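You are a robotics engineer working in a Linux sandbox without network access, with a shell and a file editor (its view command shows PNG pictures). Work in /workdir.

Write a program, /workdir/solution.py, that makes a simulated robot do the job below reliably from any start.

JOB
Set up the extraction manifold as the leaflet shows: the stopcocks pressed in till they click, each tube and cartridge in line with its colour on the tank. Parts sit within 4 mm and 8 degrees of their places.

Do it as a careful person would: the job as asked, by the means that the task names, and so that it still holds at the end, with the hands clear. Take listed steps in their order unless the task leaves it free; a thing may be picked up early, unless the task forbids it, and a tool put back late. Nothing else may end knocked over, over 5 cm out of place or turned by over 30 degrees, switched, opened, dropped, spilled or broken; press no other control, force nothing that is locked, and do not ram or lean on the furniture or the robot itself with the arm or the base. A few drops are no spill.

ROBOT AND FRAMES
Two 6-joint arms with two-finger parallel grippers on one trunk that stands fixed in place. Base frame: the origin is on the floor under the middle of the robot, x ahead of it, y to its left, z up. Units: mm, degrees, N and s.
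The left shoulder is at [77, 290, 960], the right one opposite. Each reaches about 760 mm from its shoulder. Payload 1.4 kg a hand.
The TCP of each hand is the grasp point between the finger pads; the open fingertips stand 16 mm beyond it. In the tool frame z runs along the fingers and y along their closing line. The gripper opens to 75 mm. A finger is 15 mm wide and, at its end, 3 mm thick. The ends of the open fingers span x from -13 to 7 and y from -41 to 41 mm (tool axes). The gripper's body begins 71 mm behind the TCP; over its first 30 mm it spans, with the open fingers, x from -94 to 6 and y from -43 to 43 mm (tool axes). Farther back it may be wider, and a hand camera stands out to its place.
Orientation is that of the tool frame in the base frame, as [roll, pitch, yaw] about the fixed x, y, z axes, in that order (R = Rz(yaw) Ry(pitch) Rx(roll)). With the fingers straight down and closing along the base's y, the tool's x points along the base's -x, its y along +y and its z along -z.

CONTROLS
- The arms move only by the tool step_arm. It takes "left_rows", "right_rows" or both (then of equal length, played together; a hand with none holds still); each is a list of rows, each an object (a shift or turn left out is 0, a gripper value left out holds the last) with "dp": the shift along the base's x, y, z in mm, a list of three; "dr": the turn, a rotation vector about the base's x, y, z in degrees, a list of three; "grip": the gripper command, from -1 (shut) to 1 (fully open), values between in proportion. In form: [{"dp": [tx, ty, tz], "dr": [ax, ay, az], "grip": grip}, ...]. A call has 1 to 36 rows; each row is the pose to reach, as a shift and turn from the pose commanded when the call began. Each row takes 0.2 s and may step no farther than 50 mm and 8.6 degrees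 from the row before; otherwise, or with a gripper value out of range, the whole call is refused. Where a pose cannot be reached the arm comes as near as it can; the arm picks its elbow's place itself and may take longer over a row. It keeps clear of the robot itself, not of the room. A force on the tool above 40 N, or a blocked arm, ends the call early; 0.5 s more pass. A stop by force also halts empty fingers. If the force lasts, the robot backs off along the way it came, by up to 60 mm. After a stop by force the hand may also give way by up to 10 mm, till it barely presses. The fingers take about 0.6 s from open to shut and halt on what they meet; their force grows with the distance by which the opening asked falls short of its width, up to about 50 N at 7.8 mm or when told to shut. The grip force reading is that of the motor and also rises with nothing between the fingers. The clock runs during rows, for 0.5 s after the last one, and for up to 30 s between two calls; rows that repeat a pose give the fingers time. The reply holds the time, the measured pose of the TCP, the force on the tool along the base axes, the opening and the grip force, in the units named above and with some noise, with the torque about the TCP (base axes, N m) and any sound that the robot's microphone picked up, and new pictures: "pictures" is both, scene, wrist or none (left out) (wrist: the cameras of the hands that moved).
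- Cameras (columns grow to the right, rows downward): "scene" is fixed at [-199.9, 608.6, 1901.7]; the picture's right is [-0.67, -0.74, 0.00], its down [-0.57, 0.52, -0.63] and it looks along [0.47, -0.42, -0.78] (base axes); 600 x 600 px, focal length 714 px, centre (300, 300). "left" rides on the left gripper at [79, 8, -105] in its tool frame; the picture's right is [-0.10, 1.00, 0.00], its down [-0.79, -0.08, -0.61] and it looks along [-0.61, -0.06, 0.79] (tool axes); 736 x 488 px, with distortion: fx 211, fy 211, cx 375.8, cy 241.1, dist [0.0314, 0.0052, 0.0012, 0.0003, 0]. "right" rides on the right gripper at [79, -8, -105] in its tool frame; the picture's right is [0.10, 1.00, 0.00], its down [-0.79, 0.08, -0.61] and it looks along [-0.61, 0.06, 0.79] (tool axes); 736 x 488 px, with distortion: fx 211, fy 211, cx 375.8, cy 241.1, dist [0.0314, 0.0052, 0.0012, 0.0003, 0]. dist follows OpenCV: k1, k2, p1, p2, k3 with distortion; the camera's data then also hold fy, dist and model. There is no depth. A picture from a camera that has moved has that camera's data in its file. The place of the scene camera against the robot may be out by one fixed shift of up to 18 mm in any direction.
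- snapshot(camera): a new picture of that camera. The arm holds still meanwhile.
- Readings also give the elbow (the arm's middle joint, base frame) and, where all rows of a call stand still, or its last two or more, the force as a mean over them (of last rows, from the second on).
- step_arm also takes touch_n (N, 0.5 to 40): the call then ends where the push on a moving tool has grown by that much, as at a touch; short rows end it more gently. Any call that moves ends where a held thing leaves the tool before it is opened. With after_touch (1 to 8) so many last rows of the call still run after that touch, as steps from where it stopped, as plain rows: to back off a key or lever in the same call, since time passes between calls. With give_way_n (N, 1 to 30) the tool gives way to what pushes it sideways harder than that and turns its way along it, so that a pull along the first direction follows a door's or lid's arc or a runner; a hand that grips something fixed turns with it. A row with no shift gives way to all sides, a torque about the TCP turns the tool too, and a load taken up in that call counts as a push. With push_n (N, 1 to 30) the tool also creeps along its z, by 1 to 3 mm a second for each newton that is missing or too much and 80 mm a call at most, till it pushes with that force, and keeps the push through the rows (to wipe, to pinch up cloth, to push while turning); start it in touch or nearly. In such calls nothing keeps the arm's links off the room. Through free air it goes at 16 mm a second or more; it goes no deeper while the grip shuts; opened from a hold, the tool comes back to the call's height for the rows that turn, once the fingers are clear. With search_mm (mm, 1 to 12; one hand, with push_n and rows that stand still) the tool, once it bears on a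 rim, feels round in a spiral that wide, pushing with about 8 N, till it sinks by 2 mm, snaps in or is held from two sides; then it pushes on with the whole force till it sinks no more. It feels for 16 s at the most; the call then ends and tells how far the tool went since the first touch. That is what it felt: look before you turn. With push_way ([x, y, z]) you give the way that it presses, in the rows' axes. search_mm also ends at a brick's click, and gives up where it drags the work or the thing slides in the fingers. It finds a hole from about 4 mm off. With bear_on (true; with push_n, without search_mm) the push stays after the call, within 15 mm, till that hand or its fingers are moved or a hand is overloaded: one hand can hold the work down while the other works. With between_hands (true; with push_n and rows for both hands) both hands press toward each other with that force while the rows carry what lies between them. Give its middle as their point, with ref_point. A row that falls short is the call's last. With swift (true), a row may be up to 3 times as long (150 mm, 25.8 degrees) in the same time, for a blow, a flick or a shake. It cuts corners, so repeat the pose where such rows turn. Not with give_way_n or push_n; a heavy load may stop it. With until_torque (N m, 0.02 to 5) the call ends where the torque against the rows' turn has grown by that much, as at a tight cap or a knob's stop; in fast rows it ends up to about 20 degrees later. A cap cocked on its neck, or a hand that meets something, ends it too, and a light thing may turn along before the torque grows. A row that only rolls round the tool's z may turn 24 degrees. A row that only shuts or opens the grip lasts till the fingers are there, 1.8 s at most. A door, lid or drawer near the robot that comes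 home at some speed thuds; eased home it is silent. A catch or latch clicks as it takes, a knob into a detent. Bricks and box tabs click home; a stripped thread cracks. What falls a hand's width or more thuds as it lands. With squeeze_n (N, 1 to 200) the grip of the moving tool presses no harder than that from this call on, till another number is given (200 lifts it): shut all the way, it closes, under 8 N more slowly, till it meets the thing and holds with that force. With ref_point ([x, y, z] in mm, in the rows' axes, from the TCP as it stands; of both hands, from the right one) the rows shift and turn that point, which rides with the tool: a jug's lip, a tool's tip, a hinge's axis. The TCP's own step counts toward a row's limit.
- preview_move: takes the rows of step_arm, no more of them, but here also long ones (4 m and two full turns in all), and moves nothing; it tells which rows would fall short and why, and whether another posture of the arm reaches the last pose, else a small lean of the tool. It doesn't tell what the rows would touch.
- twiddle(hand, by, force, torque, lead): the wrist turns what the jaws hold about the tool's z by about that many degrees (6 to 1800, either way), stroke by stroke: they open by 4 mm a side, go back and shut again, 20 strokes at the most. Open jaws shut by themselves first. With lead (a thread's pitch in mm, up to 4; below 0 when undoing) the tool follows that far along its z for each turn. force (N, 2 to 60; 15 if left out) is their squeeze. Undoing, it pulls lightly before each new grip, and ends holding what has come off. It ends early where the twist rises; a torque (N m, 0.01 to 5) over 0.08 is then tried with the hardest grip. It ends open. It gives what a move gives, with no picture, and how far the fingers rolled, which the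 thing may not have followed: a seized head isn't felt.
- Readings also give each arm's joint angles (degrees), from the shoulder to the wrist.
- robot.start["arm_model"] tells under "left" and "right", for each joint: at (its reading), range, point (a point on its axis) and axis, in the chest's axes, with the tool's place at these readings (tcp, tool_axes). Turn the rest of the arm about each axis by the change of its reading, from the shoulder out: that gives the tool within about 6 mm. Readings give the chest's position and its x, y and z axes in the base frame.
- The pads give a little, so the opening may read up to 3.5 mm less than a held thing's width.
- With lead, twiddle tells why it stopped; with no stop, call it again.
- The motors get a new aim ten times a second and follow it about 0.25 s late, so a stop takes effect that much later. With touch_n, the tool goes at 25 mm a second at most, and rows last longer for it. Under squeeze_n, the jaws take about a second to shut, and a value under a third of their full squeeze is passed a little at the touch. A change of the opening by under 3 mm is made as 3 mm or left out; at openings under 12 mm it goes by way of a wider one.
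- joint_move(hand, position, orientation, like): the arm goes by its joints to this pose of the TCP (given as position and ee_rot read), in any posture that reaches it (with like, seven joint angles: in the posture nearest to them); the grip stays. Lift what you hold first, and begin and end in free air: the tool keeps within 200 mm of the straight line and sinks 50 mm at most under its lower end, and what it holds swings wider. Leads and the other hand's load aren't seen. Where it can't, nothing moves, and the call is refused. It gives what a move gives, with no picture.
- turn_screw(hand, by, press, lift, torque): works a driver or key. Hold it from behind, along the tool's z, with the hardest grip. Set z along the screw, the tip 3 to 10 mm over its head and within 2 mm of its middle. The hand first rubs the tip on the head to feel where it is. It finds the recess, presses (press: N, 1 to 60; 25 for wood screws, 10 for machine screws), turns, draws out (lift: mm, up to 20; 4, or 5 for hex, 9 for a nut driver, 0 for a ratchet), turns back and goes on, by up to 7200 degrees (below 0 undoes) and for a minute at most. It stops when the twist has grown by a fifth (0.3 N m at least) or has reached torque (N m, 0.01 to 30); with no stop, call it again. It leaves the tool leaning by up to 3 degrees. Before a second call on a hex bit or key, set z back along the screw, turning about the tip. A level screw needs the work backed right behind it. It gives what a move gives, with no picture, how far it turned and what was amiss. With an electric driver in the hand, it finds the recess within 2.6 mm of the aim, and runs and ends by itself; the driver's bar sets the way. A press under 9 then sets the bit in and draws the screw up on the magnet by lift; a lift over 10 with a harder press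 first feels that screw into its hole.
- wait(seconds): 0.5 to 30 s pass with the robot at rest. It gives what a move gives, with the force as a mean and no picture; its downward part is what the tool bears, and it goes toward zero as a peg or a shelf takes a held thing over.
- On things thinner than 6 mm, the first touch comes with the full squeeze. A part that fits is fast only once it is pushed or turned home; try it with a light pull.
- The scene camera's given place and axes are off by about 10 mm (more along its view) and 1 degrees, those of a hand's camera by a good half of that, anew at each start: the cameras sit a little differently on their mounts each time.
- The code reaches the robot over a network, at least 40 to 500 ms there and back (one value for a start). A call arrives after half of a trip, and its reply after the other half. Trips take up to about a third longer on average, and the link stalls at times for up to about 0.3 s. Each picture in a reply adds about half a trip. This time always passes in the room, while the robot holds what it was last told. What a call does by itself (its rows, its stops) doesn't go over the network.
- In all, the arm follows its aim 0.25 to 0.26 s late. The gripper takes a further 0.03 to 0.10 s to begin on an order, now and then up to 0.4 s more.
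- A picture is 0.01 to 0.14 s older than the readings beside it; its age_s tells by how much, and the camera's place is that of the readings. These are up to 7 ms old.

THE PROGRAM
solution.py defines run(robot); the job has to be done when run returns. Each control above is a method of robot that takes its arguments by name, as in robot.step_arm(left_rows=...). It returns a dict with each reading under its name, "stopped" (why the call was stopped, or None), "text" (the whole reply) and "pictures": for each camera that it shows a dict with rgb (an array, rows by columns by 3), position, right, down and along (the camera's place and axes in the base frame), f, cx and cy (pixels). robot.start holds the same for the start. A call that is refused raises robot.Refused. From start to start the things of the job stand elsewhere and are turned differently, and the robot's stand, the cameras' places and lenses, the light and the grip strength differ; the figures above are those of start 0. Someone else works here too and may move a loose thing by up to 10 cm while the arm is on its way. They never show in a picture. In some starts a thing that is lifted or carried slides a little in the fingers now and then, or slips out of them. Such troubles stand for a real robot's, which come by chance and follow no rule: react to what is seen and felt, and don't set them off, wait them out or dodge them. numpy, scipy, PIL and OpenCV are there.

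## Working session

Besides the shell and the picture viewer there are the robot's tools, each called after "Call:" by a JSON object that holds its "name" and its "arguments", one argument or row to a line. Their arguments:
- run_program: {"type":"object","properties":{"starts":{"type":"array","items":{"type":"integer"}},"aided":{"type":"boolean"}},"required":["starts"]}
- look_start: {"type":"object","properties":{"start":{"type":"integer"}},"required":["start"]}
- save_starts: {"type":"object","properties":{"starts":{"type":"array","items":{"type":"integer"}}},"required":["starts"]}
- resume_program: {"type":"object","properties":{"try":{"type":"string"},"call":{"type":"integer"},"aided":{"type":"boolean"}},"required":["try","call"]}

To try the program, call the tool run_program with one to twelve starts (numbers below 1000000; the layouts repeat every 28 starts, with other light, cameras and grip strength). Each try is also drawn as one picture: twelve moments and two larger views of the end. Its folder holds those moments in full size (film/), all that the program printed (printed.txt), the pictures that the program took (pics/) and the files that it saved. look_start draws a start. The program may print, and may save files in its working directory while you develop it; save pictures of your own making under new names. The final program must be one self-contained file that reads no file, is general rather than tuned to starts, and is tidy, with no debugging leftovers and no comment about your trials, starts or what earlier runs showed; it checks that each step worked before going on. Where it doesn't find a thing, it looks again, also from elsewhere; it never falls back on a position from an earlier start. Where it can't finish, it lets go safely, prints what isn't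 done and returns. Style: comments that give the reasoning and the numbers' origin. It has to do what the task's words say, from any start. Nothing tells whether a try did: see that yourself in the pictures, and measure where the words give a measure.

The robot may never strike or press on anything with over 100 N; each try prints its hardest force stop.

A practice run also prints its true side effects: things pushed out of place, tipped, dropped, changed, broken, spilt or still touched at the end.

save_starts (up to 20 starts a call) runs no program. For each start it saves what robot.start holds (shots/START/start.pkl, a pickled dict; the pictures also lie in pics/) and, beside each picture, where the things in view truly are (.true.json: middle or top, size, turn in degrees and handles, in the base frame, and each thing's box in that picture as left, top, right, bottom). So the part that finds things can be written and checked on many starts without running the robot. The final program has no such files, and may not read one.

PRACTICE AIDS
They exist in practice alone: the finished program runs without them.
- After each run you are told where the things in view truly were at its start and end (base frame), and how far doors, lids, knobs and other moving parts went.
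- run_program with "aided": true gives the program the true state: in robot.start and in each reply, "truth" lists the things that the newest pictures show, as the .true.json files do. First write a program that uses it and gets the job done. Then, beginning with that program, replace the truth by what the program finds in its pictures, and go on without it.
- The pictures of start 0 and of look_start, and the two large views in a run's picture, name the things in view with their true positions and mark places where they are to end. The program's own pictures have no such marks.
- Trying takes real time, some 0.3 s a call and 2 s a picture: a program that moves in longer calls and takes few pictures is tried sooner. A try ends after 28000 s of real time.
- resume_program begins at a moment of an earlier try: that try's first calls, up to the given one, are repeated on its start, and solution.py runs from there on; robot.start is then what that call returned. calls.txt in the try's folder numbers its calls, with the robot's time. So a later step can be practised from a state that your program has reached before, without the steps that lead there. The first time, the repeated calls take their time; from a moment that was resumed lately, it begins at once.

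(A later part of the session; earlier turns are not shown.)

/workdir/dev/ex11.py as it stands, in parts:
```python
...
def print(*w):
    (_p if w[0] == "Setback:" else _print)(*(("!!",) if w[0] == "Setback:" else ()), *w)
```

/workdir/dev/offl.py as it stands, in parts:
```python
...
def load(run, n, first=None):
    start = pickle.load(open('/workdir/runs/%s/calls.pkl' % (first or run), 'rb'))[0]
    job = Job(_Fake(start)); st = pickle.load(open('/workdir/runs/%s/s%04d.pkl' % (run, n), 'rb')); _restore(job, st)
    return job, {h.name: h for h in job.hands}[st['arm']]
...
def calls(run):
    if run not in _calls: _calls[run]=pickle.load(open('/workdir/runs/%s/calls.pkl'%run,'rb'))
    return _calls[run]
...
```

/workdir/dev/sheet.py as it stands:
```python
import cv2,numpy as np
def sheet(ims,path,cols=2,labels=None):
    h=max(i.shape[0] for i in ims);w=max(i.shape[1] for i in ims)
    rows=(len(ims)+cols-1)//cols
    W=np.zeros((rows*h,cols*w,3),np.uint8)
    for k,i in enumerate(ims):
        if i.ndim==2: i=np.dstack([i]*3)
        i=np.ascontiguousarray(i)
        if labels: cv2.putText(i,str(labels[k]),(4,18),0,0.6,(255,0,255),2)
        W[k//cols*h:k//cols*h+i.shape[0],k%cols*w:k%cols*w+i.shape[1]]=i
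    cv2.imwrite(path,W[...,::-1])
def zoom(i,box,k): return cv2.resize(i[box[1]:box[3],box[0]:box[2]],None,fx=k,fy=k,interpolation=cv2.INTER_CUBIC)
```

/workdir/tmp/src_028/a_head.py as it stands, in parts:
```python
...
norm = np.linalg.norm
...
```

```bash
cd /workdir; for s in 205 208 209; do echo "=== $s"; grep '^[0-9]* \* \|!!\|EXTRA\|JUMP' runs/028_start$s/log.txt | awk -v s=$s '(s==205 && $1>=655) || (s==208 && $1>=595) || (s==209 && $1>=440)' | grep -v "watch\|search.*False" | cut -c1-200 | head -60; done
```

```text
=== 205
664 * lower stopcock 3.0 [ 0.3 -0.3  2.  -0.3  0.   0.2] [-3.  -2.4 -0.5]
667 * lower stopcock 0.8 [ 0.1  0.1  1.5 -0.3 -0.1  0.2] [-3.2 -2.4  0.9]
677     step r 5 [-4.6 -2.  -3.6] [-0.4  1.3  0.1]  -> [525.5, -9.5, 901.3] F [2.4, 1.7, 18.4] w 11.4 58.8 ('EXTRA', {'heard': 'snap'})
678 * press True 18.4 [-0.2 -0.4  2.3]
680 * release lid [ 0.5  0.1 -1.1 -0.3 -0.5 -0.4] rack [ 1.1 -1.4 -0.7 -0.  -0.7  0.6] real 1790 cpu 207
682 * plan stopcock 20 right (110, 35) seat fall 0 room [6.3 6.9] slack [291.4  48.8]
690 * pick stopcock 11.4 [-0.4  0.1 -2.  -0.   0.1 -2.3]
694     step r 2 [ 0.6 -0.1 48.1] [-0. -0. -0.]  -> [365.7, -377.9, 871.4] F [-1.5, 0.6, -0.6] w 0.0 40.6 ('EXTRA', {'stopped': 'stopped in row 2 (right hand): the held thing left the tool; the comman
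694 !! Setback: the stopcock has slipped out of the fingers
701 * best 3 (array([ 376.7, -375.1,  769.7]), [-0.35, 0.94, 0.01], [0.66, 0.24, 0.71])
703 * search r stopcock True [ 377.2 -374.4  769.9] -160.9
705 * plan stopcock 20 right (-140, 75) ('lay', array([411.6,   9.8, 746.2]), -140) fall 3 room [3.4 3.7] slack [253.5 123.3]
717   JUMP held stopcock [(4, 3)] [ 0.  -0.4 -0.7 12.3 -0.1 -3.6]
717 * pick stopcock 10.6 [ 1.8  1.3  0.5 -4.2 11.8 -0.3]
719   JUMP held stopcock [(5, 3)] [ 0.9 -0.1 -0.2  1.3  4.9 -1.6]
736 * lower stopcock 0.8 [0.1 1.8 3.3 1.  0.1 0.2] [-0.7 -2.1 11.6]
738 * release lid [ 0.5  0.3 -1.1 -0.3 -0.5 -0.3] rack [ 1.1 -1.4 -0.7 -0.  -0.7  0.6] real 1945 cpu 233
738 !! Setback: the stopcock had to be laid elsewhere first
742 * search l stopcock True [411.8  10.3 745. ] -58.5
744 * plan stopcock 20 left (-160, 60) ('turned', -80) fall 0 room [-2.9  8. ] slack [68.1 63.7]
755   JUMP held stopcock [(22, 3)] [ 3.1 -1.6  0.6  6.  14.7  4. ]
755 * pick stopcock 10.6 [ 1.1  1.5 -3.2 15.1 -7.1 -0.5]
757   JUMP held stopcock [(22, 15)] [-2.4  0.9  4.8  1.1 -2.6  0.3]
762   JUMP held stopcock [(22, 10), (0, 0)] [  0.6   1.5   0.9   0.9 -20.8   0.9]
777 * lower stopcock 3.0 [-0.7 -0.3  2.5  0.1  0.1 -0.2] [ 2.  -2.7  0.7]
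780 * lower stopcock 0.8 [-0.6  0.6  1.4  0.1  0.1 -0.1] [-0.2  0.2  0.8]
782 * release lid [ 0.8  0.1 -1.2 -0.3 -0.5 -0.4] rack [ 1.1 -1.5 -0.7 -0.  -0.7  0.6] real 2061 cpu 252
784 !! Setback: the stopcock is not where it should be
791 * search r stopcock True [529.4 -28.6 880.6] 178.0
796 !! Setback: the stopcock is not found
799 * search r stopcock True [528.6 -23.4 882. ] -178.6
801 * plan stopcock 20 left (100, 75) ('lay', array([411.6,   9.8, 746.2]), -140) fall 3 room [-1.7  3.7] slack [157.4  83.3]
818 !! Setback: the fingers have missed the stopcock
826 * search r stopcock True [530.3 -21.3 880.3] 174.6
828 * plan stopcock 20 right (-110, 50) ('turned', -70) fall 0 room [3. 8.] slack [63.4 82.5]
839 !! Setback: the fingers have missed the stopcock
845 * best 3 (array([497. , -51.4, 881.6]), [0.99, 0.13, 0.01], [0.12, -0.94, 0.33])
847 * search r stopcock True [497.2 -50.9 881.8] 98.4
850 * search l stopcock True [498.1 -49.6 882.5] 100.7
852 * plan stopcock 20 right (-150, 120) ('lay', array([411.6,  -9.8, 746.2]), 140) fall 3 room [-1.6  1.7] slack [ 69.8 107.7]
861   JUMP held stopcock [(17, 0)] [ 4.3 -1.8  7.7 -0.   0.  -0. ]
861 * pick stopcock 11.0 [ -0.9   0.3 -10.3  -0.7   0.2   0.1]
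862     step r 8 [ 0.2 -0.7 45. ] [ 0. -0. -0.]  -> [517.3, -44.4, 933.0] F [-0.6, 0.2, -1.8] w 0.0 43.7 ('EXTRA', {'stopped': 'stopped in row 8 (right hand): the held thing left the tool; the command
862 !! Setback: the stopcock has slipped out of the fingers
868 * best 3 (array([ 516.4, -324.2,  883.1]), [-0.07, -0.5, 0.86], [0.94, 0.26, 0.23])
870 * best 4 (array([ 519.3, -326.8,  881.1]), [-0.01, -0.58, 0.82], [0.96, 0.22, 0.17])
872 * best 5 False
874 * best 6 False
881 * best 3 (array([ 603.5, -321.2,  871. ]), [-0.78, -0.63, -0.01], [0.35, -0.44, 0.83])
881 !! Setback: the stopcock is not found
888 * best 3 False
893 !! Setback: the stopcock is not found
900 * best 3 False
905 !! Setback: the stopcock is not found
905 !! Given up: the stopcock is not found
906 !! Not done: stopcock is not in its place (1 of 6)
906 !! Not done: cartridge is not in its place (6 of 6)
906 * report 
=== 208
596     step r 5 [-5.1 -2.8 -4.3] [-0.7  1.3  0.1]  -> [553.7, 42.2, 904.3] F [3.7, 1.3, 20.0] w 11.3 57.0 ('EXTRA', {'heard': 'snap'})
597 * press True 20.0 [-0.5  0.2 -1.2]
599 * release lid [ 0.7 -0.3 -0.9 -0.1 -0.4 -0.1] rack [ 1.2 -0.8 -0.8  0.1 -0.5 -0.2] real 1596 cpu 181
601 * plan stopcock 18 right (110, 45) seat fall 0 room [6.6 7. ] slack [374.   56.6]
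610 * pick stopcock 11.3 [-0.5  0.3 -0.7 -0.2  0.2 -0. ]
615     step r 13 [ 93.3 297.7   5.2] [ 2.4 -0.4  3.8]  -> [411.6, -131.6, 861.2] F [-2.6, -2.0, 0.8] w 0.0 42.6 ('EXTRA', {'stopped': 'stopped in row 7 (right hand): the held thing left the tool; the
615 !! Setback: the stopcock has slipped out of the fingers
622 * best 3 (array([ 396.8, -199.2,  745.8]), [-0.62, 0.04, 0.78], [-0.44, -0.85, -0.3])
624 * search r stopcock True [ 396.1 -199.8  745.3] 130.8
626 * plan stopcock 18 right (51, 43) ('lay', array([411.6,   9.8, 746.2]), -140) fall 3 room [2.8 0.3] slack [155.  255.7]
641 !! Setback: the fingers have missed the stopcock
643 * search r stopcock True [ 397.9 -198.1  746.2] 142.7
645 * plan stopcock 18 right (49, 42) ('lay', array([411.6,   9.8, 746.2]), -140) fall 3 room [3.3 0.2] slack [169.9 260.7]
654 !! Setback: the fingers have missed the stopcock
656 * search r stopcock True [ 399.7 -196.9  747.1] 146.0
658 * plan stopcock 18 right (40, 45) ('lay', array([411.6,   9.8, 746.2]), -140) fall 3 room [-0.6  3.7] slack [167.4 247.5]
672 !! Setback: the fingers have missed the stopcock
675 * search r stopcock True [ 400.6 -194.6  746.5] 148.0
677 * plan stopcock 18 right (48, 43) ('lay', array([411.6,   9.8, 746.2]), -140) fall 3 room [2.7 0.4] slack [179.2 256.3]
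687 !! Setback: the fingers have missed the stopcock
690 * search r stopcock True [ 400.2 -193.6  744.2] 153.4
692 * plan stopcock 18 right (50, 45) ('lay', array([411.6,   9.8, 746.2]), -140) fall 3 room [-0.   3.7] slack [180.  247.5]
697     step r 6 [ -0.2  -0.4 -31.6] [0.8 0.3 0.4] {'touch_n': 12} -> [383.0, -197.5, 786.0] F [-1.8, -0.5, -0.3] w 29.0 0.0 ('EXTRA', {'stopped': "stopped in row 6 (right hand): the force on the tool
697 !! Setback: the right hand has met something on its way
697 * plan stopcock 18 right (46, 44) ('lay', array([411.6,   9.8, 746.2]), -140) fall 3 room [0.8 0.6] slack [192.4 254.9]
707 !! Setback: the fingers have missed the stopcock
710 * search r stopcock True [ 401.5 -190.9  743.2] 151.0
712 * plan stopcock 18 right (60, 45) ('lay', array([411.6,   9.8, 746.2]), -140) fall 3 room [-2.7  3.7] slack [202.9 247.5]
727 !! Setback: the fingers have missed the stopcock
730 * search r stopcock True [ 402.9 -189.3  743.2] 151.1
732 * plan stopcock 18 right (50, 45) ('lay', array([411.6,   9.8, 746.2]), -140) fall 3 room [-1.9  3.7] slack [209.1 247.5]
738     step r 5 [ -0.5  -0.7 -29.5] [-0.1  0.  -0.5] {'touch_n': 12} -> [385.5, -201.7, 784.7] F [0.3, 0.3, 1.1] w 28.5 0.1 ('EXTRA', {'stopped': "stopped in row 5 (right hand): the force on the tool
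738 !! Setback: the right hand has met something on its way
738 * plan stopcock 18 right (50, 45) ('lay', array([411.6,   9.8, 746.2]), -140) fall 3 room [-1.9  3.7] slack [209.2 247.5]
745     step r 5 [ -1.7   0.4 -29.6] [-0.   0.3  0.1] {'touch_n': 12} -> [385.3, -203.6, 781.5] F [-1.1, -1.9, 1.3] w 28.5 0.1 ('EXTRA', {'stopped': "stopped in row 5 (right hand): the force on the to
745 !! Setback: the right hand has met something on its way
745 !! Given up: the right hand has met something on its way
747 !! Not done: stopcock is not in its place (2 of 6)
747 !! Not done: cartridge is not in its place (6 of 6)
747 * report 
=== 209
443 * pick stopcock 11.1 [-4.  -2.  -4.3 -0.6  0.6  1.2]
463 * lower stopcock 3.0 [ 1.7  2.1  3.4  0.5 -0.8  0.1] [ 2.   1.3 -0.4]
466 * lower stopcock 0.8 [ 0.2 -0.   1.4  0.3 -0.3 -0.2] [-1.3 -1.6 -0.5]
479     step r 5 [-7.8 -7.1 -5.6] [-1.6  2.   0.1]  -> [502.7, 116.4, 891.9] F [5.3, 5.3, 23.1] w 11.1 50.3 ('EXTRA', {'heard': 'snap'})
480 * press True 23.1 [-2.5 -3.8 -1.9]
482 * release lid [ 0.2  0.1 -1.  -0.1 -0.1 -0.1] rack [ 0.2  0.8 -0.7  0.1 -0.4  0.1] real 1337 cpu 163
484 * plan stopcock 17 right (100, 50) seat fall 0 room [6.6 7.2] slack [362.8  55.2]
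487 !! Setback: the stopcock is not where it should be
494 * best 3 (array([ 424.3, -315.3,  753.1]), [0.11, -0.99, -0.02], [-0.99, -0.11, -0.03])
497 * search r stopcock True [ 424.5 -315.9  753.4] -172.4
499 * plan stopcock 17 right (170, 75) ('lay', array([411.6,   9.8, 746.2]), -140) fall 3 room [-0.9  3.7] slack [167.  120.8]
509     step r 5 [  3.2  -0.9 -29.3] [-0.2 -0.8 -0. ] {'touch_n': 12} -> [425.3, -349.5, 796.8] F [-3.1, 0.2, 16.7] w 25.2 0.0 ('EXTRA', {'stopped': 'stopped in row 3 (right hand): the force on the to
509 !! Setback: the right hand has met something on its way
509 !! Setback: the stopcock or its place is out of reach
509 !! Setback: the stopcock or its place is out of reach
509 !! Setback: the stopcock or its place is out of reach
509 !! Setback: the stopcock or its place is out of reach
509 !! Setback: the stopcock or its place is out of reach
509 !! Setback: the stopcock or its place is out of reach
509 !! Setback: the stopcock or its place is out of reach
509 !! Setback: the stopcock or its place is out of reach
509 !! Given up: the stopcock or its place is out of reach
511 !! Not done: stopcock is not in its place (4 of 6)
511 !! Not done: cartridge is not in its place (6 of 6)
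511 * report 
```

```bash
cd /workdir; awk '$1>=432 && $1<=446 || $1>=483 && $1<=511' runs/028_start209/log.txt | cut -c1-230 | head -80; cat dev/t30.py; cat dev/vs.py
```

```text
432   look l jump [ 0.4 -0.1  0.1] tank 0.82 tube B 1.00 rack 0.36 lid 0.77 stopc 0.86 cartr 0.72
433   look r jump [ 0.   0.  -0.2] tank 0.98 cartrB 1.00 rack 0.18 lid 0.91 tube 0.19 stopc 0.73
433 * plan stopcock 16 right (110, 50) seat fall 0 room [6.6 7.2] slack [363.2  44. ]
434     step r 12 [-104.6 -235.  -146.5] [-0.7  0.5 30.2]  -> [371.3, -241.3, 819.5] F [1.1, 0.2, -0.5] w 30.0 0.1 
435   look r jump [-0.4 -0.1  0.9] tank 0.99 cartrB 0.97 rack 0.51 lid 0.65 tube 0.47 stopc 0.84 cartr 1.00
436     step r 4 [ 1.   2.  -6.3] [ 0.  -0.2  0.5]  -> [371.7, -238.6, 813.3] F [0.1, 0.4, 1.4] w 30.0 0.1 
437     step r 3 [ 0.1 -0.1 -2.1] [0.  0.  0.2]  -> [371.0, -239.0, 810.1] F [-2.3, 0.3, 0.6] w 30.0 0.1 
438     step r 5 [  0.4   0.3 -28.7] [-0.  -0.3  0.1]  -> [372.2, -237.6, 781.9] F [0.3, -0.5, 1.6] w 30.0 0.0 
439   look r jump [ 0.  -1.2  0.6] tank 0.94 cartrB 0.90 rack 0.35 lid 0.42 stopc 0.80 cartr 0.99
440     step r 3 [-0.5 -0.  -1.3] [ 0.1  0.3 -0.1]  -> [371.8, -238.9, 780.5] F [-0.8, 0.0, 1.9] w 30.0 0.0 
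441     step r 3 [-0.3  0.8 -0.4] [0.1 0.2 0. ]  -> [371.8, -238.1, 780.6] F [-0.1, -0.2, -0.2] w 30.0 0.2 
442     step r 2 [0. 0. 0.] [0. 0. 0.] {'squeeze_n': 200} -> [375.3, -236.2, 783.5] F [0.9, 0.6, 0.9] w 11.1 49.7 
443   look r jump [-0.7  0.6  0.6] tank 0.97 cartrB 0.57 rack 0.48 lid 0.79 tube 0.22 stopc 0.00 cartr 0.21
443   follow stopcock [(22, 5)] [ 0.9  0.5  0.5 -1.1 -0.4 -1.1]
443 * pick stopcock 11.1 [-4.  -2.  -4.3 -0.6  0.6  1.2]
444     step l 7 [ 29.6 112.3  34.3] [ 6.3 19.3 33.9]  -> [518.5, 280.5, 969.0] F [-4.8, 0.0, -1.8] w 28.3 0.1 
444 * watch left [524.7 275.8 971.4] (-2, 20)
445     step r 8 [ 0.7 -0.1 45. ] [ 0. -0.  0.]  -> [372.7, -237.3, 825.4] F [-0.9, 1.0, -1.8] w 11.1 50.3 
446   look r jump [ 0.8 -0.2  0.6] tank 0.97 cartrB 0.58 rack 0.30 lid 0.76 tube 0.75 stopc 0.00 cartr 0.09
446   follow stopcock [(22, 5)] [ 0.3 -0.   0.3 -0.6  0.4 -0.4]
483   look r jump [ 0.7 -0.8 -1. ] tank 1.00 tube B 0.76 rack 0.22 lid 0.91 tube 0.06 stopc 0.50
484   look l jump [ 0.  -0.1 -0. ] tube B 0.99 rack 0.41 lid 0.95 stopc 0.39
484 * plan stopcock 17 right (100, 50) seat fall 0 room [6.6 7.2] slack [362.8  55.2]
485     step r 17 [-103.7 -384.8 -104.8] [-0.1  1.6 -5.1]  -> [377.5, -277.5, 832.6] F [0.0, 0.9, 0.2] w 28.1 0.0 
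486     step r 1 [  2.1   0.1 -14.2] [-0.2 -0.4  0.7]  -> [380.1, -277.2, 818.3] F [-0.9, 0.0, 1.4] w 28.1 0.0 
487   look r jump [-0.1  1.6  0.3] tank 0.96 cartrB 0.45 rack 0.48 lid 0.72 tube 0.78 stopc 0.00 cartr 0.23
487 !! Setback: the stopcock is not where it should be
488     step l 9 [-154.3  149.    28.9] [  0.1 -10.3   0.5]  -> [365.6, 430.8, 997.9] F [2.0, 1.3, 0.9] w 28.3 0.0 
489     step r 9 [  4.3  -0.6 101. ] [-10.2  49.1 -19.1]  -> [385.0, -277.5, 919.5] F [-3.4, -1.0, -0.6] w 75.0 0.0 
490 * search r stopcock False [ 384.5 -277.9  751.7] -78.7
490 * search r stopcock False [ 384.6 -278.   751.6] -79.2
490   look r jump [ 0.1 -0.3 -0. ] finge 0.99 tank 0.95 cartrB 0.21 rack 0.48 lid 0.81 tube 0.47 stopc 0.02 cartr 0.25
491     step r 6 [ -10.2 -128.8  -10. ] [-0.5  1.3 -0.6]  -> [374.6, -406.0, 909.6] F [-3.2, 1.1, -0.8] w 75.0 0.2 
492 * search r stopcock False [ 384.5 -277.9  751.7] -78.7
492 * search r stopcock False [ 384.6 -278.   751.6] -79.2
492   look r jump [ 0.1 -0.1  0.1] finge 1.00 tank 1.00 cartrB 0.21 lid 0.84 stopc 0.09 cartr 0.12
493     step r 11 [ -1.4 260.1   0.3] [ 0.4 -0.8 20.7]  -> [374.3, -146.0, 909.7] F [-2.4, -1.0, -0.7] w 75.0 0.0 
494 * search r stopcock False [ 384.5 -277.9  751.7] -78.7
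494 * search r stopcock False [ 384.6 -278.   751.6] -79.2
494   look r jump [ 3.3  2.8 -0.9] finge 1.00 tank 0.95 cartrB 0.29 rack 0.08 lid 0.44 tube 1.00 stopc 0.00 cartr 0.13
494 * best 3 (array([ 424.3, -315.3,  753.1]), [0.11, -0.99, -0.02], [-0.99, -0.11, -0.03])
495     step r 6 [ -53.  -134.3  -19.6] [  3.6 -19.6 -20.7]  -> [319.7, -281.0, 889.5] F [1.5, 0.0, 0.3] w 75.0 0.1 
496     step r 1 [ 4.5  3.2 -0.2] [ 0.6 -0.5  0.6]  -> [323.4, -277.9, 889.1] F [-1.2, -1.1, -0.4] w 75.0 0.1 
497 * search r stopcock True [ 424.5 -315.9  753.4] -172.4
497   look r jump [-0.5  0.3 -0.1] finge 1.00 tank 1.00 cartrB 0.22 rack 0.42 lid 0.85 tube 0.78 stopc 0.00 cartr 0.06
498     step r 4 [-52.9  -1.4  80.6] [-0.4 -0.1  0.1]  -> [272.8, -278.4, 969.4] F [-1.0, -0.6, -1.1] w 75.0 0.0 
499   look r jump [ 0.4 -0.4  0.3] finge 1.00 tank 1.00 cartrB 0.35 lid 1.00 stopc 0.00 cartr 0.11
499 * plan stopcock 17 right (170, 75) ('lay', array([411.6,   9.8, 746.2]), -140) fall 3 room [-0.9  3.7] slack [167.  120.8]
500     step r 16 [ 154.5  -71.9 -120.2] [-5.6  3.9 94.8]  -> [426.8, -350.1, 851.1] F [-2.8, 1.3, 0.1] w 25.2 0.0 
501     step r 2 [  0.1  -0.2 -49.5] [0.1 0.1 0.7]  -> [427.3, -350.6, 802.8] F [0.2, 0.6, 1.2] w 25.2 0.1 
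502   look r jump [ 5.  -2.3 -1.8] cartrB 0.00 stopc 0.00 cartr 0.06
503     step r 4 [-2.3  1.4 -6.7] [ 1.3 -1.   1.8]  -> [425.4, -350.2, 798.1] F [0.6, 0.7, 11.0] w 25.2 0.1 
504     step r 3 [-0.1  0.7 -3.8] [ 0.5 -0.3  0.7]  -> [425.4, -349.8, 797.1] F [-1.2, 0.3, 16.4] w 25.0 0.1 
505     step r 3 [ 0.4  0.2 -3.3] [ 0.1 -0.2  0.3]  -> [425.0, -349.6, 795.9] F [-2.4, -1.0, 22.9] w 25.0 0.0 
506     step r 3 [ 1.1 -0.1 -2.6] [ 0.   0.2 -0. ]  -> [424.9, -349.4, 795.0] F [-5.5, 0.1, 26.7] w 25.0 0.1 
507     step r 3 [ 1.4 -0.3 -2.1] [-0.1 -0.1 -0.1]  -> [424.1, -349.1, 792.6] F [-5.9, -0.2, 27.5] w 24.8 0.1 
508     step r 3 [ 2.3 -0.7 -0.5] [-0.1 -0.6 -0.1]  -> [424.1, -349.1, 792.2] F [-7.7, -0.3, 28.3] w 24.8 0.0 
509     step r 5 [  3.2  -0.9 -29.3] [-0.2 -0.8 -0. ] {'touch_n': 12} -> [425.3, -349.5, 796.8] F [-3.1, 0.2, 16.7] w 25.2 0.0 ('EXTRA', {'stopped': 'stopped in row 3 (right hand): the force on the tool passed its limit at 48 N (t
509 !! Setback: the right hand has met something on its way
509 !! Setback: the stopcock or its place is out of reach
509 !! Setback: the stopcock or its place is out of reach
509 !! Setback: the stopcock or its place is out of reach
509 !! Setback: the stopcock or its place is out of reach
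509 !! Setback: the stopcock or its place is out of reach
509 !! Setback: the stopcock or its place is out of reach
509 !! Setback: the stopcock or its place is out of reach
509 !! Setback: the stopcock or its place is out of reach
509 !! Given up: the stopcock or its place is out of reach
510     step r 1 [ 0.1 -0.  12. ] [ 0. -0.  0.]  -> [421.6, -349.2, 800.7] F [1.2, -1.0, -1.6] w 25.2 0.0 
511     step r 16 [-50.3 -78.6 198.1] [ 11.8  -8.4 -97.6]  -> [372.5, -427.5, 999.6] F [-1.6, 0.5, -1.9] w 25.2 0.1 
511 !! Not done: stopcock is not in its place (4 of 6)
511 !! Not done: cartridge is not in its place (6 of 6)
511 * report 
from offl import *
from sheet import sheet
ims=[];lab=[]
for a in sys.argv[1:]:
    r,n=a.split(':'); d=picdata('021_start'+r if r.isdigit() else r,int(n)); ims.append(np.ascontiguousarray(d['rgb'][::-1,::-1])); lab.append(a)
sheet(ims,'/workdir/tmp/s0.png',2,lab)
import sys,cv2,numpy as np
sys.path.insert(0,'/workdir/dev')
from sheet import sheet
# vs.py run box scale n n n
d=sys.argv[1];b=[int(x) for x in sys.argv[2].split(',')];k=float(sys.argv[3]);ns=sys.argv[4:]
ims=[cv2.resize(cv2.imread('/workdir/runs/%s/v%04d.jpg'%(d,int(n)))[2*b[1]:2*b[3],2*b[0]:2*b[2],::-1],None,fx=k/2,fy=k/2,interpolation=cv2.INTER_AREA if k<2 else cv2.INTER_CUBIC) for n in ns]
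sheet(ims,'/workdir/tmp/s0.png',max(1,min(len(ims),int(1600//ims[0].shape[1]))),labels=ns)
```

```bash
cd /workdir/dev; python vs.py 028_start209 100,60,640,430 1.45 439 443 446 487
```

```text
(no output)
```

View /workdir/tmp/s0.png

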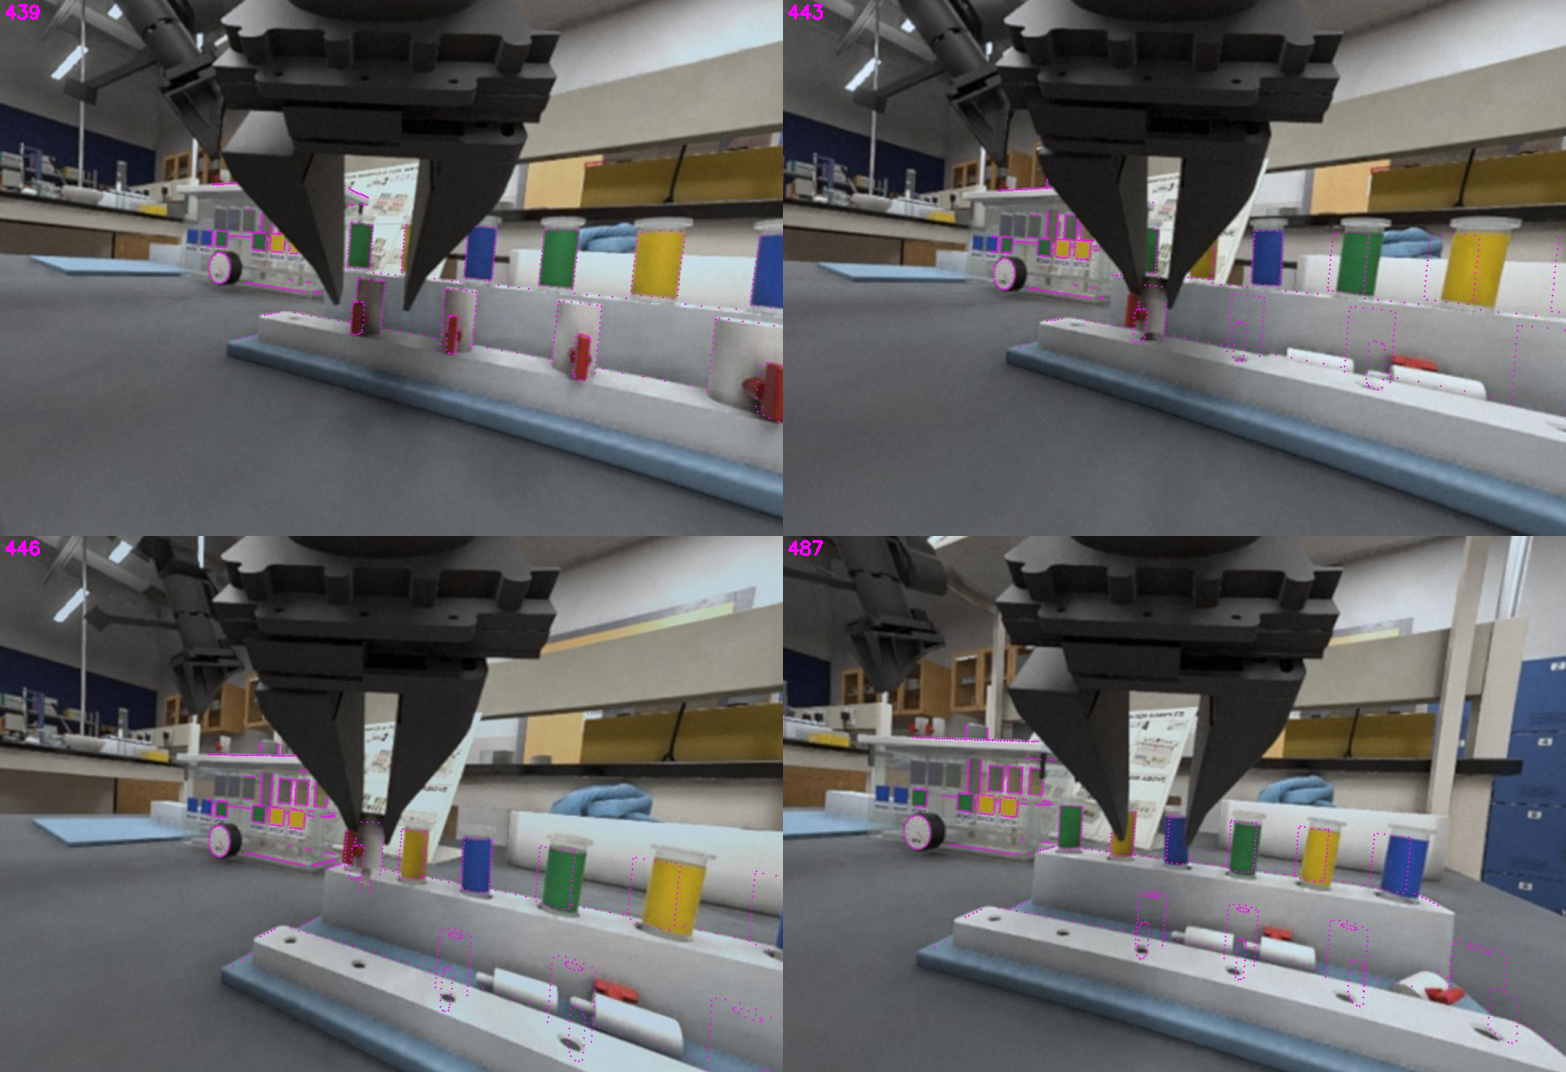

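```bash
cd /workdir/dev; cat > t51.py <<'EOF'
import pickle,glob,sys,numpy as np,re
rows=[]
for d in sorted(glob.glob('/workdir/runs/0*_start*')):
    if d.split('/')[-1][:3] not in ('020','021','026','028'): continue
    try: st,calls=pickle.load(open(d+'/calls.pkl','rb'))
    except Exception as e: print(d,e); continue
    picks={int(l.split()[0]):l.split()[3] for l in open(d+'/log.txt') if ' * pick ' in l}
    for n,name in picks.items():
        i=n-2
        nm,k,rep=calls[i]; h='left' if 'left_rows' in k else 'right'
        dp=np.array(rep[h+'_position'])-calls[i-1][2][h+'_position']
        rows.append((name,np.linalg.norm(dp),dp.round(1).tolist(),d.split('/')[-1],n,h[0],rep[h+'_width'],calls[i-1][2][h+'_width']))
for name in ('tube','stopcock','cartridge','rack','lid'):
    r=sorted([x for x in rows if x[0]==name],key=lambda x:-x[1]); v=np.array([x[1] for x in r])
    print(name,len(v),np.percentile(v,[50,75,90,97]).round(1))
    for x in r[:6 if name=='stopcock' else 2]: print('   ',x[2:])
EOF
python t51.py; cd ..; for d in runs/02[0168]_*; do s=$(grep 'slipped out' $d/log.txt | head -3 | sed 's/ !! Setback: the//; s/ has slipped.*//' | tr '\n' ';'); g=$(grep -c 'Not done' $d/log.txt); [ -n "$s" -o "$g" != 0 ] && echo "$(basename $d) $s notdone=$g"; done
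```

```text
tube 290 [0.7 1.1 1.5 1.8]
    ([1.7, 0.1, 1.9], '020_start77', 162, 'l', 14.9, 29.8)
    ([1.9, 1.2, 0.2], '028_start206', 121, 'l', 14.8, 32.0)
stopcock 311 [0.8 1.1 1.6 2.3]
    ([3.5, 1.9, 2.9], '028_start209', 443, 'r', 11.1, 30.0)
    ([1.4, -0.7, 3.6], '020_start62', 482, 'l', 11.2, 26.2)
    ([1.2, -0.4, 3.3], '020_start76', 545, 'l', 11.6, 26.4)
    ([0.7, 3.0, 1.0], '028_start205', 861, 'r', 11.0, 28.1)
    ([-1.0, 1.6, -2.3], '021_start119', 505, 'l', 11.6, 25.3)
    ([-1.9, 0.5, -2.2], '021_start117', 368, 'l', 11.2, 26.1)
cartridge 230 [0.8 1.1 1.4 1.7]
    ([2.2, 1.1, 1.7], '020_start83', 921, 'r', 16.8, 33.1)
    ([1.8, -0.1, 1.7], '026_start160', 730, 'r', 18.3, 32.4)
rack 51 [0.7 1.  1.3 1.9]
    ([-0.9, -0.2, -1.8], '026_start154', 50, 'r', 13.0, 29.2)
    ([1.2, 0.4, 1.5], '026_start162', 30, 'r', 13.0, 29.4)
lid 50 [0.6 0.8 1.  1.2]
    ([0.4, -1.2, 0.0], '028_start209', 353, 'l', 23.3, 39.5)
    ([-0.4, -1.1, -0.4], '021_start112', 366, 'l', 23.4, 37.4)
020_start60  notdone=1
020_start65  notdone=2
020_start68  notdone=1
021_start113 494 stopcock; notdone=2
021_start119 549 stopcock; notdone=2
021_start122  notdone=2
021_start124 640 stopcock; notdone=2
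026_start141 31 rack; notdone=0
026_start152 340 lid; notdone=0
026_start154 35 rack; notdone=0
028_start204  notdone=3
028_start205 694 stopcock;862 stopcock; notdone=2
028_start208 615 stopcock; notdone=2
028_start209  notdone=2
```

```bash
cd /workdir; grep 'JUMP held' runs/02[0168]_*/log.txt | sed 's/runs\///; s/\/log.txt//; s/JUMP held//' | python -c "
import sys,re,numpy as np
for l in sys.stdin:
    v=np.array(re.findall(r'\[([-0-9. ]+)\]\s*$',l)[0].split(),float)
    if np.linalg.norm(v[:3])>3: print(l.strip()[:130])
" | head -50; for r in 021_start113:494 021_start119:549 021_start124:640 028_start205:694 028_start208:615; do d=${r%:*}; n=${r#*:}; echo "== $r"; awk -v n=$n '$1>=n-5 && $1<=n' runs/$d/log.txt | grep -v "  look" | cut -c1-330; done
```

```text
026_start144:967    cartridge [(0, 0)] [ 1.4 -0.6 -3.   0.  -9.4  0.5]
026_start144:969    cartridge [(15, 5)] [-3.1  0.2  3.4 -0.   7.7 -0. ]
026_start152:730    cartridge [(36, 27), (19, 3)] [ 0.9  1.1 -3.   0.2 -5.1 -0.7]
028_start200:376    lid [(374, 122), (257, 102)] [ 3.3  0.1  4.4 -0.4 -0.4 -0.3]
028_start200:929    cartridge [(34, 24), (25, 4)] [ 2.5  0.7 -1.9  0.2  1.1 -0.2]
028_start205:755    stopcock [(22, 3)] [ 3.1 -1.6  0.6  6.  14.7  4. ]
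028_start205:757    stopcock [(22, 15)] [-2.4  0.9  4.8  1.1 -2.6  0.3]
028_start205:861    stopcock [(17, 0)] [ 4.3 -1.8  7.7 -0.   0.  -0. ]
028_start206:368    lid [(365, 107), (302, 135)] [ 3.6 -0.   5.1 -0.5  0.5 -0.5]
028_start207:367    lid [(376, 56), (250, 43)] [ 6.1  0.2  7.9 -2.5  0.1 -3.6]
028_start208:343    lid [(315, 67), (309, 137)] [ 3.4  0.2  3.8 -0.8  0.1 -0.4]
== 021_start113:494
489     step l 3 [ 0.4 -0.1 -2.8] [-0.   0.   0.1]  -> [374.4, -166.8, 788.3] F [-1.1, 3.3, 1.1] w 26.2 0.1 
490     step l 2 [0. 0. 0.] [0. 0. 0.]  -> [375.1, -168.1, 789.3] F [2.0, -1.5, 2.4] w 11.3 50.9 
491 * pick stopcock 11.3 [-0.3  0.6 -2.6 -0.6 -0.5 -0.2]
492     step l 8 [ 0.3  0.9 45.1] [-0.  0. -0.]  -> [374.9, -166.7, 830.8] F [0.0, -1.7, -1.4] w 11.3 50.8 
494     step l 5 [  0.1   3.1 107.8] [-1.3 -0.9  0. ]  -> [375.1, -163.0, 941.8] F [-1.3, -0.1, 1.1] w 0.0 36.5 ('EXTRA', {'stopped': 'stopped in row 5 (left hand): the held thing left the tool; the commanded pose is now the measured one', 'heard': 'thud'})
494 !! Setback: the stopcock has slipped out of the fingers
== 021_start119:549
544     step r 2 [0. 0. 0.] [0. 0. 0.]  -> [384.6, -260.0, 772.3] F [0.9, -0.2, -0.1] w 11.2 53.2 
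545 * pick stopcock 11.2 [ 0.5 -0.1 -0.3  0.1 -0.2 -0.3]
546     step l 6 [ 48.4 125.2  29.9] [ -3.2 -15.3  -1.8]  -> [579.6, 250.2, 973.7] F [4.8, -0.4, 0.7] w 22.4 0.1 
546 * watch left [579.  255.1 969.7] (-14, 34)
547     step r 8 [ 0.5 -0.  44.8] [ 0. -0.  0.]  -> [384.0, -261.1, 817.5] F [-0.5, -0.6, -3.0] w 11.2 53.5 
549     step r 5 [  1.1  -0.  120.2] [ 0.  -0.1  0. ]  -> [387.1, -260.6, 935.8] F [0.6, 0.5, -2.0] w 0.0 38.5 ('EXTRA', {'stopped': 'stopped in row 5 (right hand): the held thing left the tool; the commanded pose is now the measured one', 'heard': 'thud'})
549 !! Setback: the stopcock has slipped out of the fingers
== 021_start124:640
635 * pick stopcock 11.3 [ 0.2  0.1  0.1 -0.2  0.3  0.9]
636     step l 6 [ 46.5 117.1  30.1] [ 0.  -0.4  4.8]  -> [588.8, 168.9, 969.8] F [3.8, -1.2, 1.3] w 22.4 0.0 
636 * watch left [585.6 168.9 971.4] (-14, 35)
637     step r 8 [ 0.6 -0.3 45.5] [-0. -0.  0.]  -> [361.9, -282.7, 832.7] F [0.2, -0.7, -2.2] w 11.3 57.7 
639     step r 5 [  1.   -0.7 108.8] [-0. -0. -0.]  -> [364.9, -283.4, 943.0] F [-0.9, 0.3, -0.9] w 11.3 58.4 
640     step r 15 [194.7 298.8   3.2] [ 2.2 -0.2  2.5]  -> [418.5, -195.4, 941.0] F [1.8, 1.1, 1.1] w 0.0 42.2 ('EXTRA', {'stopped': 'stopped in row 5 (right hand): the held thing left the tool; the commanded pose is now the measured one', 'heard': 'thud'})
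640 !! Setback: the stopcock has slipped out of the fingers
== 028_start205:694
689     step r 2 [0. 0. 0.] [0. 0. 0.] {'squeeze_n': 200} -> [364.5, -376.5, 781.3] F [-1.4, -0.2, 0.0] w 11.4 58.9 
690   follow stopcock [(22, 20)] [-0.2  0.1  0.4  1.2 -0.   1.6]
690 * pick stopcock 11.4 [-0.4  0.1 -2.  -0.   0.1 -2.3]
691     step l 2 [ -7.5 -26.4   2.3] [ 0.5 -0.3  0.3]  -> [553.0, 124.4, 967.1] F [-6.3, 2.2, -1.7] w 25.5 0.0 
691 * watch left [560.9 118.7 972.7] (-15, 35)
692     step r 8 [ 0.7 -0.1 45.1] [-0. -0. -0.]  -> [364.6, -377.2, 824.6] F [0.2, 0.6, -1.9] w 11.4 59.0 
693   follow stopcock [(22, 18)] [-0.3  0.3 -0.2 -0.7 -0.2 -1.2]
694     step r 2 [ 0.6 -0.1 48.1] [-0. -0. -0.]  -> [365.7, -377.9, 871.4] F [-1.5, 0.6, -0.6] w 0.0 40.6 ('EXTRA', {'stopped': 'stopped in row 2 (right hand): the held thing left the tool; the commanded pose is now the measured one'})
694 !! Setback: the stopcock has slipped out of the fingers
== 028_start208:615
610   follow stopcock [(22, 17)] [-0.7  0.4 -0.8  0.   0.1 -0.2]
610 * pick stopcock 11.3 [-0.5  0.3 -0.7 -0.2  0.2 -0. ]
611     step l 3 [ 18.2 -37.8   6.2] [ 3.5 14.  -0.5]  -> [589.4, 165.3, 968.9] F [-5.4, 1.5, -1.8] w 22.3 0.1 
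611 * watch left [586.4 164.6 970.2] (-16, 36)
612     step r 8 [ 0.9 -0.2 45.7] [ 0. -0.  0.]  -> [363.0, -284.6, 833.2] F [0.1, 0.7, -2.9] w 11.3 57.9 
613   follow stopcock [(22, 19)] [-0.  -0.  -0.  -0.1  0.3 -0. ]
614     step r 1 [ 0.4 -0.  24.3] [ 0. -0.  0.]  -> [364.0, -284.4, 856.8] F [-0.3, -0.2, -2.0] w 11.3 57.6 
615     step r 13 [ 93.3 297.7   5.2] [ 2.4 -0.4  3.8]  -> [411.6, -131.6, 861.2] F [-2.6, -2.0, 0.8] w 0.0 42.6 ('EXTRA', {'stopped': 'stopped in row 7 (right hand): the held thing left the tool; the commanded pose is now the measured one'})
615 !! Setback: the stopcock has slipped out of the fingers
```

```bash
cd /workdir/dev; ls ../runs/028_start208/v06[1-4]*.jpg | xargs -n1 basename | tr '\n' ' '; awk '$1>=615 && $1<=656' ../runs/028_start208/log.txt | cut -c1-170 | grep -v "search.*False" | head -60
```

```text
v0610.jpg v0613.jpg v0618.jpg v0620.jpg v0622.jpg v0624.jpg v0626.jpg v0628.jpg v0632.jpg v0643.jpg v0645.jpg v0648.jpg 615     step r 13 [ 93.3 297.7   5.2] [ 2.4 -0.4  3.8]  -> [411.6, -131.6, 861.2] F [-2.6, -2.0, 0.8] w 0.0 42.6 ('EXTRA', {'stopped': 'stopped in row 7 (right hand): the
615 !! Setback: the stopcock has slipped out of the fingers
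616     step l 14 [-217.1  262.6   30.1] [ 0.8  6.  15.6]  -> [374.4, 430.3, 999.0] F [2.3, 1.4, 0.5] w 22.3 0.1 
617     step r 8 [ 3.3  0.3 58.7] [ -7.9  45.3 -16.1]  -> [414.6, -132.4, 920.4] F [-3.9, -2.0, -0.4] w 75.0 0.0 
618   look r jump [-0.3  1.   0.4] finge 1.00 tank 1.00 cartrB 0.83 rack 0.47 lid 0.96 tube 0.00 stopc 0.75 cartr 0.86
619     step r 6 [  -8.3 -133.   -10.9] [-0.6  0.7 -0.7]  -> [405.5, -264.7, 909.2] F [-2.7, -0.3, -1.3] w 75.0 0.0 
620   look r jump [ 0.1 -0.   0.1] finge 1.00 tank 0.96 cartrB 0.85 rack 0.45 lid 0.92 tube 0.50 stopc 0.68 cartr 0.81
621     step r 6 [-49.7 134.7 -15.4] [  1.4 -21.1   0.4]  -> [354.1, -129.8, 893.4] F [3.4, 1.5, 0.2] w 75.0 0.0 
622   look r jump [-0.3  0.5  0.1] finge 1.00 tank 1.00 cartrB 0.63 rack 0.33 lid 0.87 tube 0.00 stopc 0.86 cartr 0.92
622 * best 3 (array([ 396.8, -199.2,  745.8]), [-0.62, 0.04, 0.78], [-0.44, -0.85, -0.3])
623     step r 4 [-51.7  -1.5  81.2] [-0.  -0.4 -0.6]  -> [304.5, -130.7, 973.9] F [1.5, 0.7, -0.5] w 75.0 0.1 
624 * search r stopcock True [ 396.1 -199.8  745.3] 130.8
624   look r jump [0.1 0.3 0.3] finge 1.00 tank 0.98 cartrB 0.91 rack 0.32 lid 0.81 tube 1.00 stopc 0.93 cartr 0.78
625     step r 5 [ 21.3 -93.8 -42.5] [  0.2   5.5 -14.7]  -> [326.0, -224.3, 933.8] F [0.5, -0.4, 1.8] w 75.0 0.0 
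626   look r jump [0.2 0.8 0.9] finge 1.00 tank 0.98 cartrB 0.60 rack 0.58 lid 0.88 tube 0.88 stopc 0.86 cartr 0.80
626 * plan stopcock 18 right (51, 43) ('lay', array([411.6,   9.8, 746.2]), -140) fall 3 room [2.8 0.3] slack [155.  255.7]
627     step r 9 [  54.5   27.2 -111.1] [-8.3 17.3 47.8]  -> [380.9, -198.9, 821.4] F [-2.6, -1.7, 0.9] w 24.8 0.0 
628   look r jump [ 0.2 -1.6  0.4] cartrB 0.55 lid 1.00 stopc 0.66 cartr 0.88
629     step r 4 [-0.4  2.8 -4.8] [ 0.2 -0.1  0.7]  -> [380.6, -196.0, 817.6] F [-1.1, -0.8, 0.0] w 24.8 0.0 
630     step r 3 [-0.1  0.6 -2. ] [ 0.3 -0.1  0.1]  -> [380.6, -196.0, 815.6] F [0.5, -0.3, 0.8] w 24.8 0.1 
631     step r 5 [ -0.3   0.9 -29.9] [ 0.1 -0.2 -0.2] {'touch_n': 12} -> [380.4, -194.8, 785.6] F [0.4, 0.5, 1.3] w 24.8 0.0 
632   look r jump [ 0.2 -0.4  0.3] tank 1.00 cartrB 0.56 tube 0.00 stopc 0.63 cartr 0.88
633     step r 3 [-0.3 -0.3 -0.9] [ 0.4 -0.6  0.3]  -> [379.4, -195.2, 783.0] F [1.2, 1.5, -0.6] w 24.8 0.1 
634     step r 3 [ 0.5 -0.2  1. ] [ 0.3 -0.4  0.3]  -> [379.2, -195.6, 783.4] F [1.9, 1.0, -2.1] w 24.8 0.1 
635     step r 3 [ 0.7 -0.   0.7] [ 0.2 -0.2  0.1]  -> [380.6, -194.9, 783.9] F [1.6, 0.8, -1.4] w 24.8 0.1 
636     step r 3 [-0.3 -0.6  0.4] [-0.2 -0.   0.1]  -> [380.2, -194.1, 784.8] F [1.2, 0.6, -1.3] w 24.8 0.0 
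637     step r 3 [ 0.  -1.2 -0.2] [-0.2  0.1 -0. ]  -> [381.0, -194.8, 785.3] F [-1.8, -0.1, -0.2] w 24.8 0.2 
638     step r 3 [-0.5 -0.7 -0.5] [-0.2  0.2 -0. ]  -> [380.9, -195.6, 785.1] F [-2.4, -0.3, 1.0] w 24.8 0.0 
639     step r 2 [0. 0. 0.] [0. 0. 0.] {'squeeze_n': 200} -> [380.9, -196.3, 785.1] F [0.8, -0.1, 0.0] w 0.0 43.2 
640     step r 2 [0. 0. 0.] [0. 0. 0.]  -> [379.9, -196.5, 784.7] F [-0.6, -0.4, 0.4] w 19.1 0.1 
641     step r 7 [-1.   2.1 40. ] [ 0. -0.  0.]  -> [379.7, -194.4, 823.9] F [1.0, -0.2, -1.5] w 19.1 0.0 
641 !! Setback: the fingers have missed the stopcock
642     step r 6 [21.5 -2.8 95.9] [  4.8   0.4 -34.5]  -> [401.5, -197.7, 920.1] F [-4.2, -1.3, -0.9] w 75.0 0.1 
643 * search r stopcock True [ 397.9 -198.1  746.2] 142.7
643   look r jump [-0.   0.6  0.5] finge 1.00 tank 0.99 cartrB 0.83 rack 0.37 lid 0.95 tube 0.00 stopc 0.82 cartr 0.82
644     step r 6 [ -10.7 -133.6  -11.4] [-0.9  0.8 -0.4]  -> [388.7, -330.4, 908.6] F [3.1, -0.1, 0.3] w 75.0 0.1 
645   look r jump [-0.  -0.4 -0.1] finge 1.00 tank 0.97 cartrB 0.86 rack 0.28 lid 0.90 tube 0.49 stopc 0.77 cartr 0.83
645 * plan stopcock 18 right (49, 42) ('lay', array([411.6,   9.8, 746.2]), -140) fall 3 room [3.3 0.2] slack [169.9 260.7]
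646     step r 8 [ -5.4 133.8 -60.7] [-6.9 -2.6 45.5]  -> [383.5, -197.1, 851.5] F [0.9, -1.1, 0.4] w 33.8 0.1 
647     step r 2 [ -0.5  -0.2 -27.9] [-0.6 -0.1 -0. ]  -> [383.9, -196.2, 822.2] F [1.2, -0.2, 0.7] w 33.8 0.0 
648   look r jump [ 0.8 -1.7  0.6] cartrB 0.52 lid 1.00 stopc 0.59 cartr 0.91
649     step r 4 [-1.4  0.3 -5.1] [ 0.3 -0.  -0.3]  -> [381.7, -196.9, 817.4] F [0.8, -1.2, 1.6] w 33.8 0.1 
650     step r 6 [  0.1   1.1 -31.4] [ 0.6 -0.1 -0.4] {'touch_n': 12} -> [383.3, -196.4, 786.1] F [-0.8, 0.2, 1.3] w 33.8 0.0 
651   look r jump [-0.2  0.6 -0.3] cartrB 0.59 stopc 0.68 cartr 0.91
652     step r 2 [0. 0. 0.] [0. 0. 0.] {'squeeze_n': 200} -> [382.4, -197.0, 784.1] F [-0.7, -0.5, 0.2] w 0.0 44.1 
653     step r 2 [0. 0. 0.] [0. 0. 0.]  -> [383.6, -195.8, 784.5] F [-1.8, -1.2, 0.2] w 28.1 0.1 
654     step r 7 [-3.2  3.4 39.8] [ 0. -0.  0.]  -> [379.8, -192.4, 822.4] F [-0.4, 0.0, -1.3] w 28.1 0.1 
654 !! Setback: the fingers have missed the stopcock
655     step r 8 [23.6 -4.6 97.5] [  8.    2.3 -44.6]  -> [403.3, -196.7, 922.0] F [-3.0, -0.6, -1.3] w 75.0 0.1 
656 * search r stopcock True [ 399.7 -196.9  747.1] 146.0
656   look r jump [-0.   0.9  0.3] finge 1.00 tank 0.98 cartrB 0.85 rack 0.38 lid 0.96 tube 0.00 stopc 0.73 cartr 0.81
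```

```bash
cd /workdir/dev; python vs.py 028_start208 200,130,560,400 1.45 618 620 622 624 628 632
```

```text
(no output)
```

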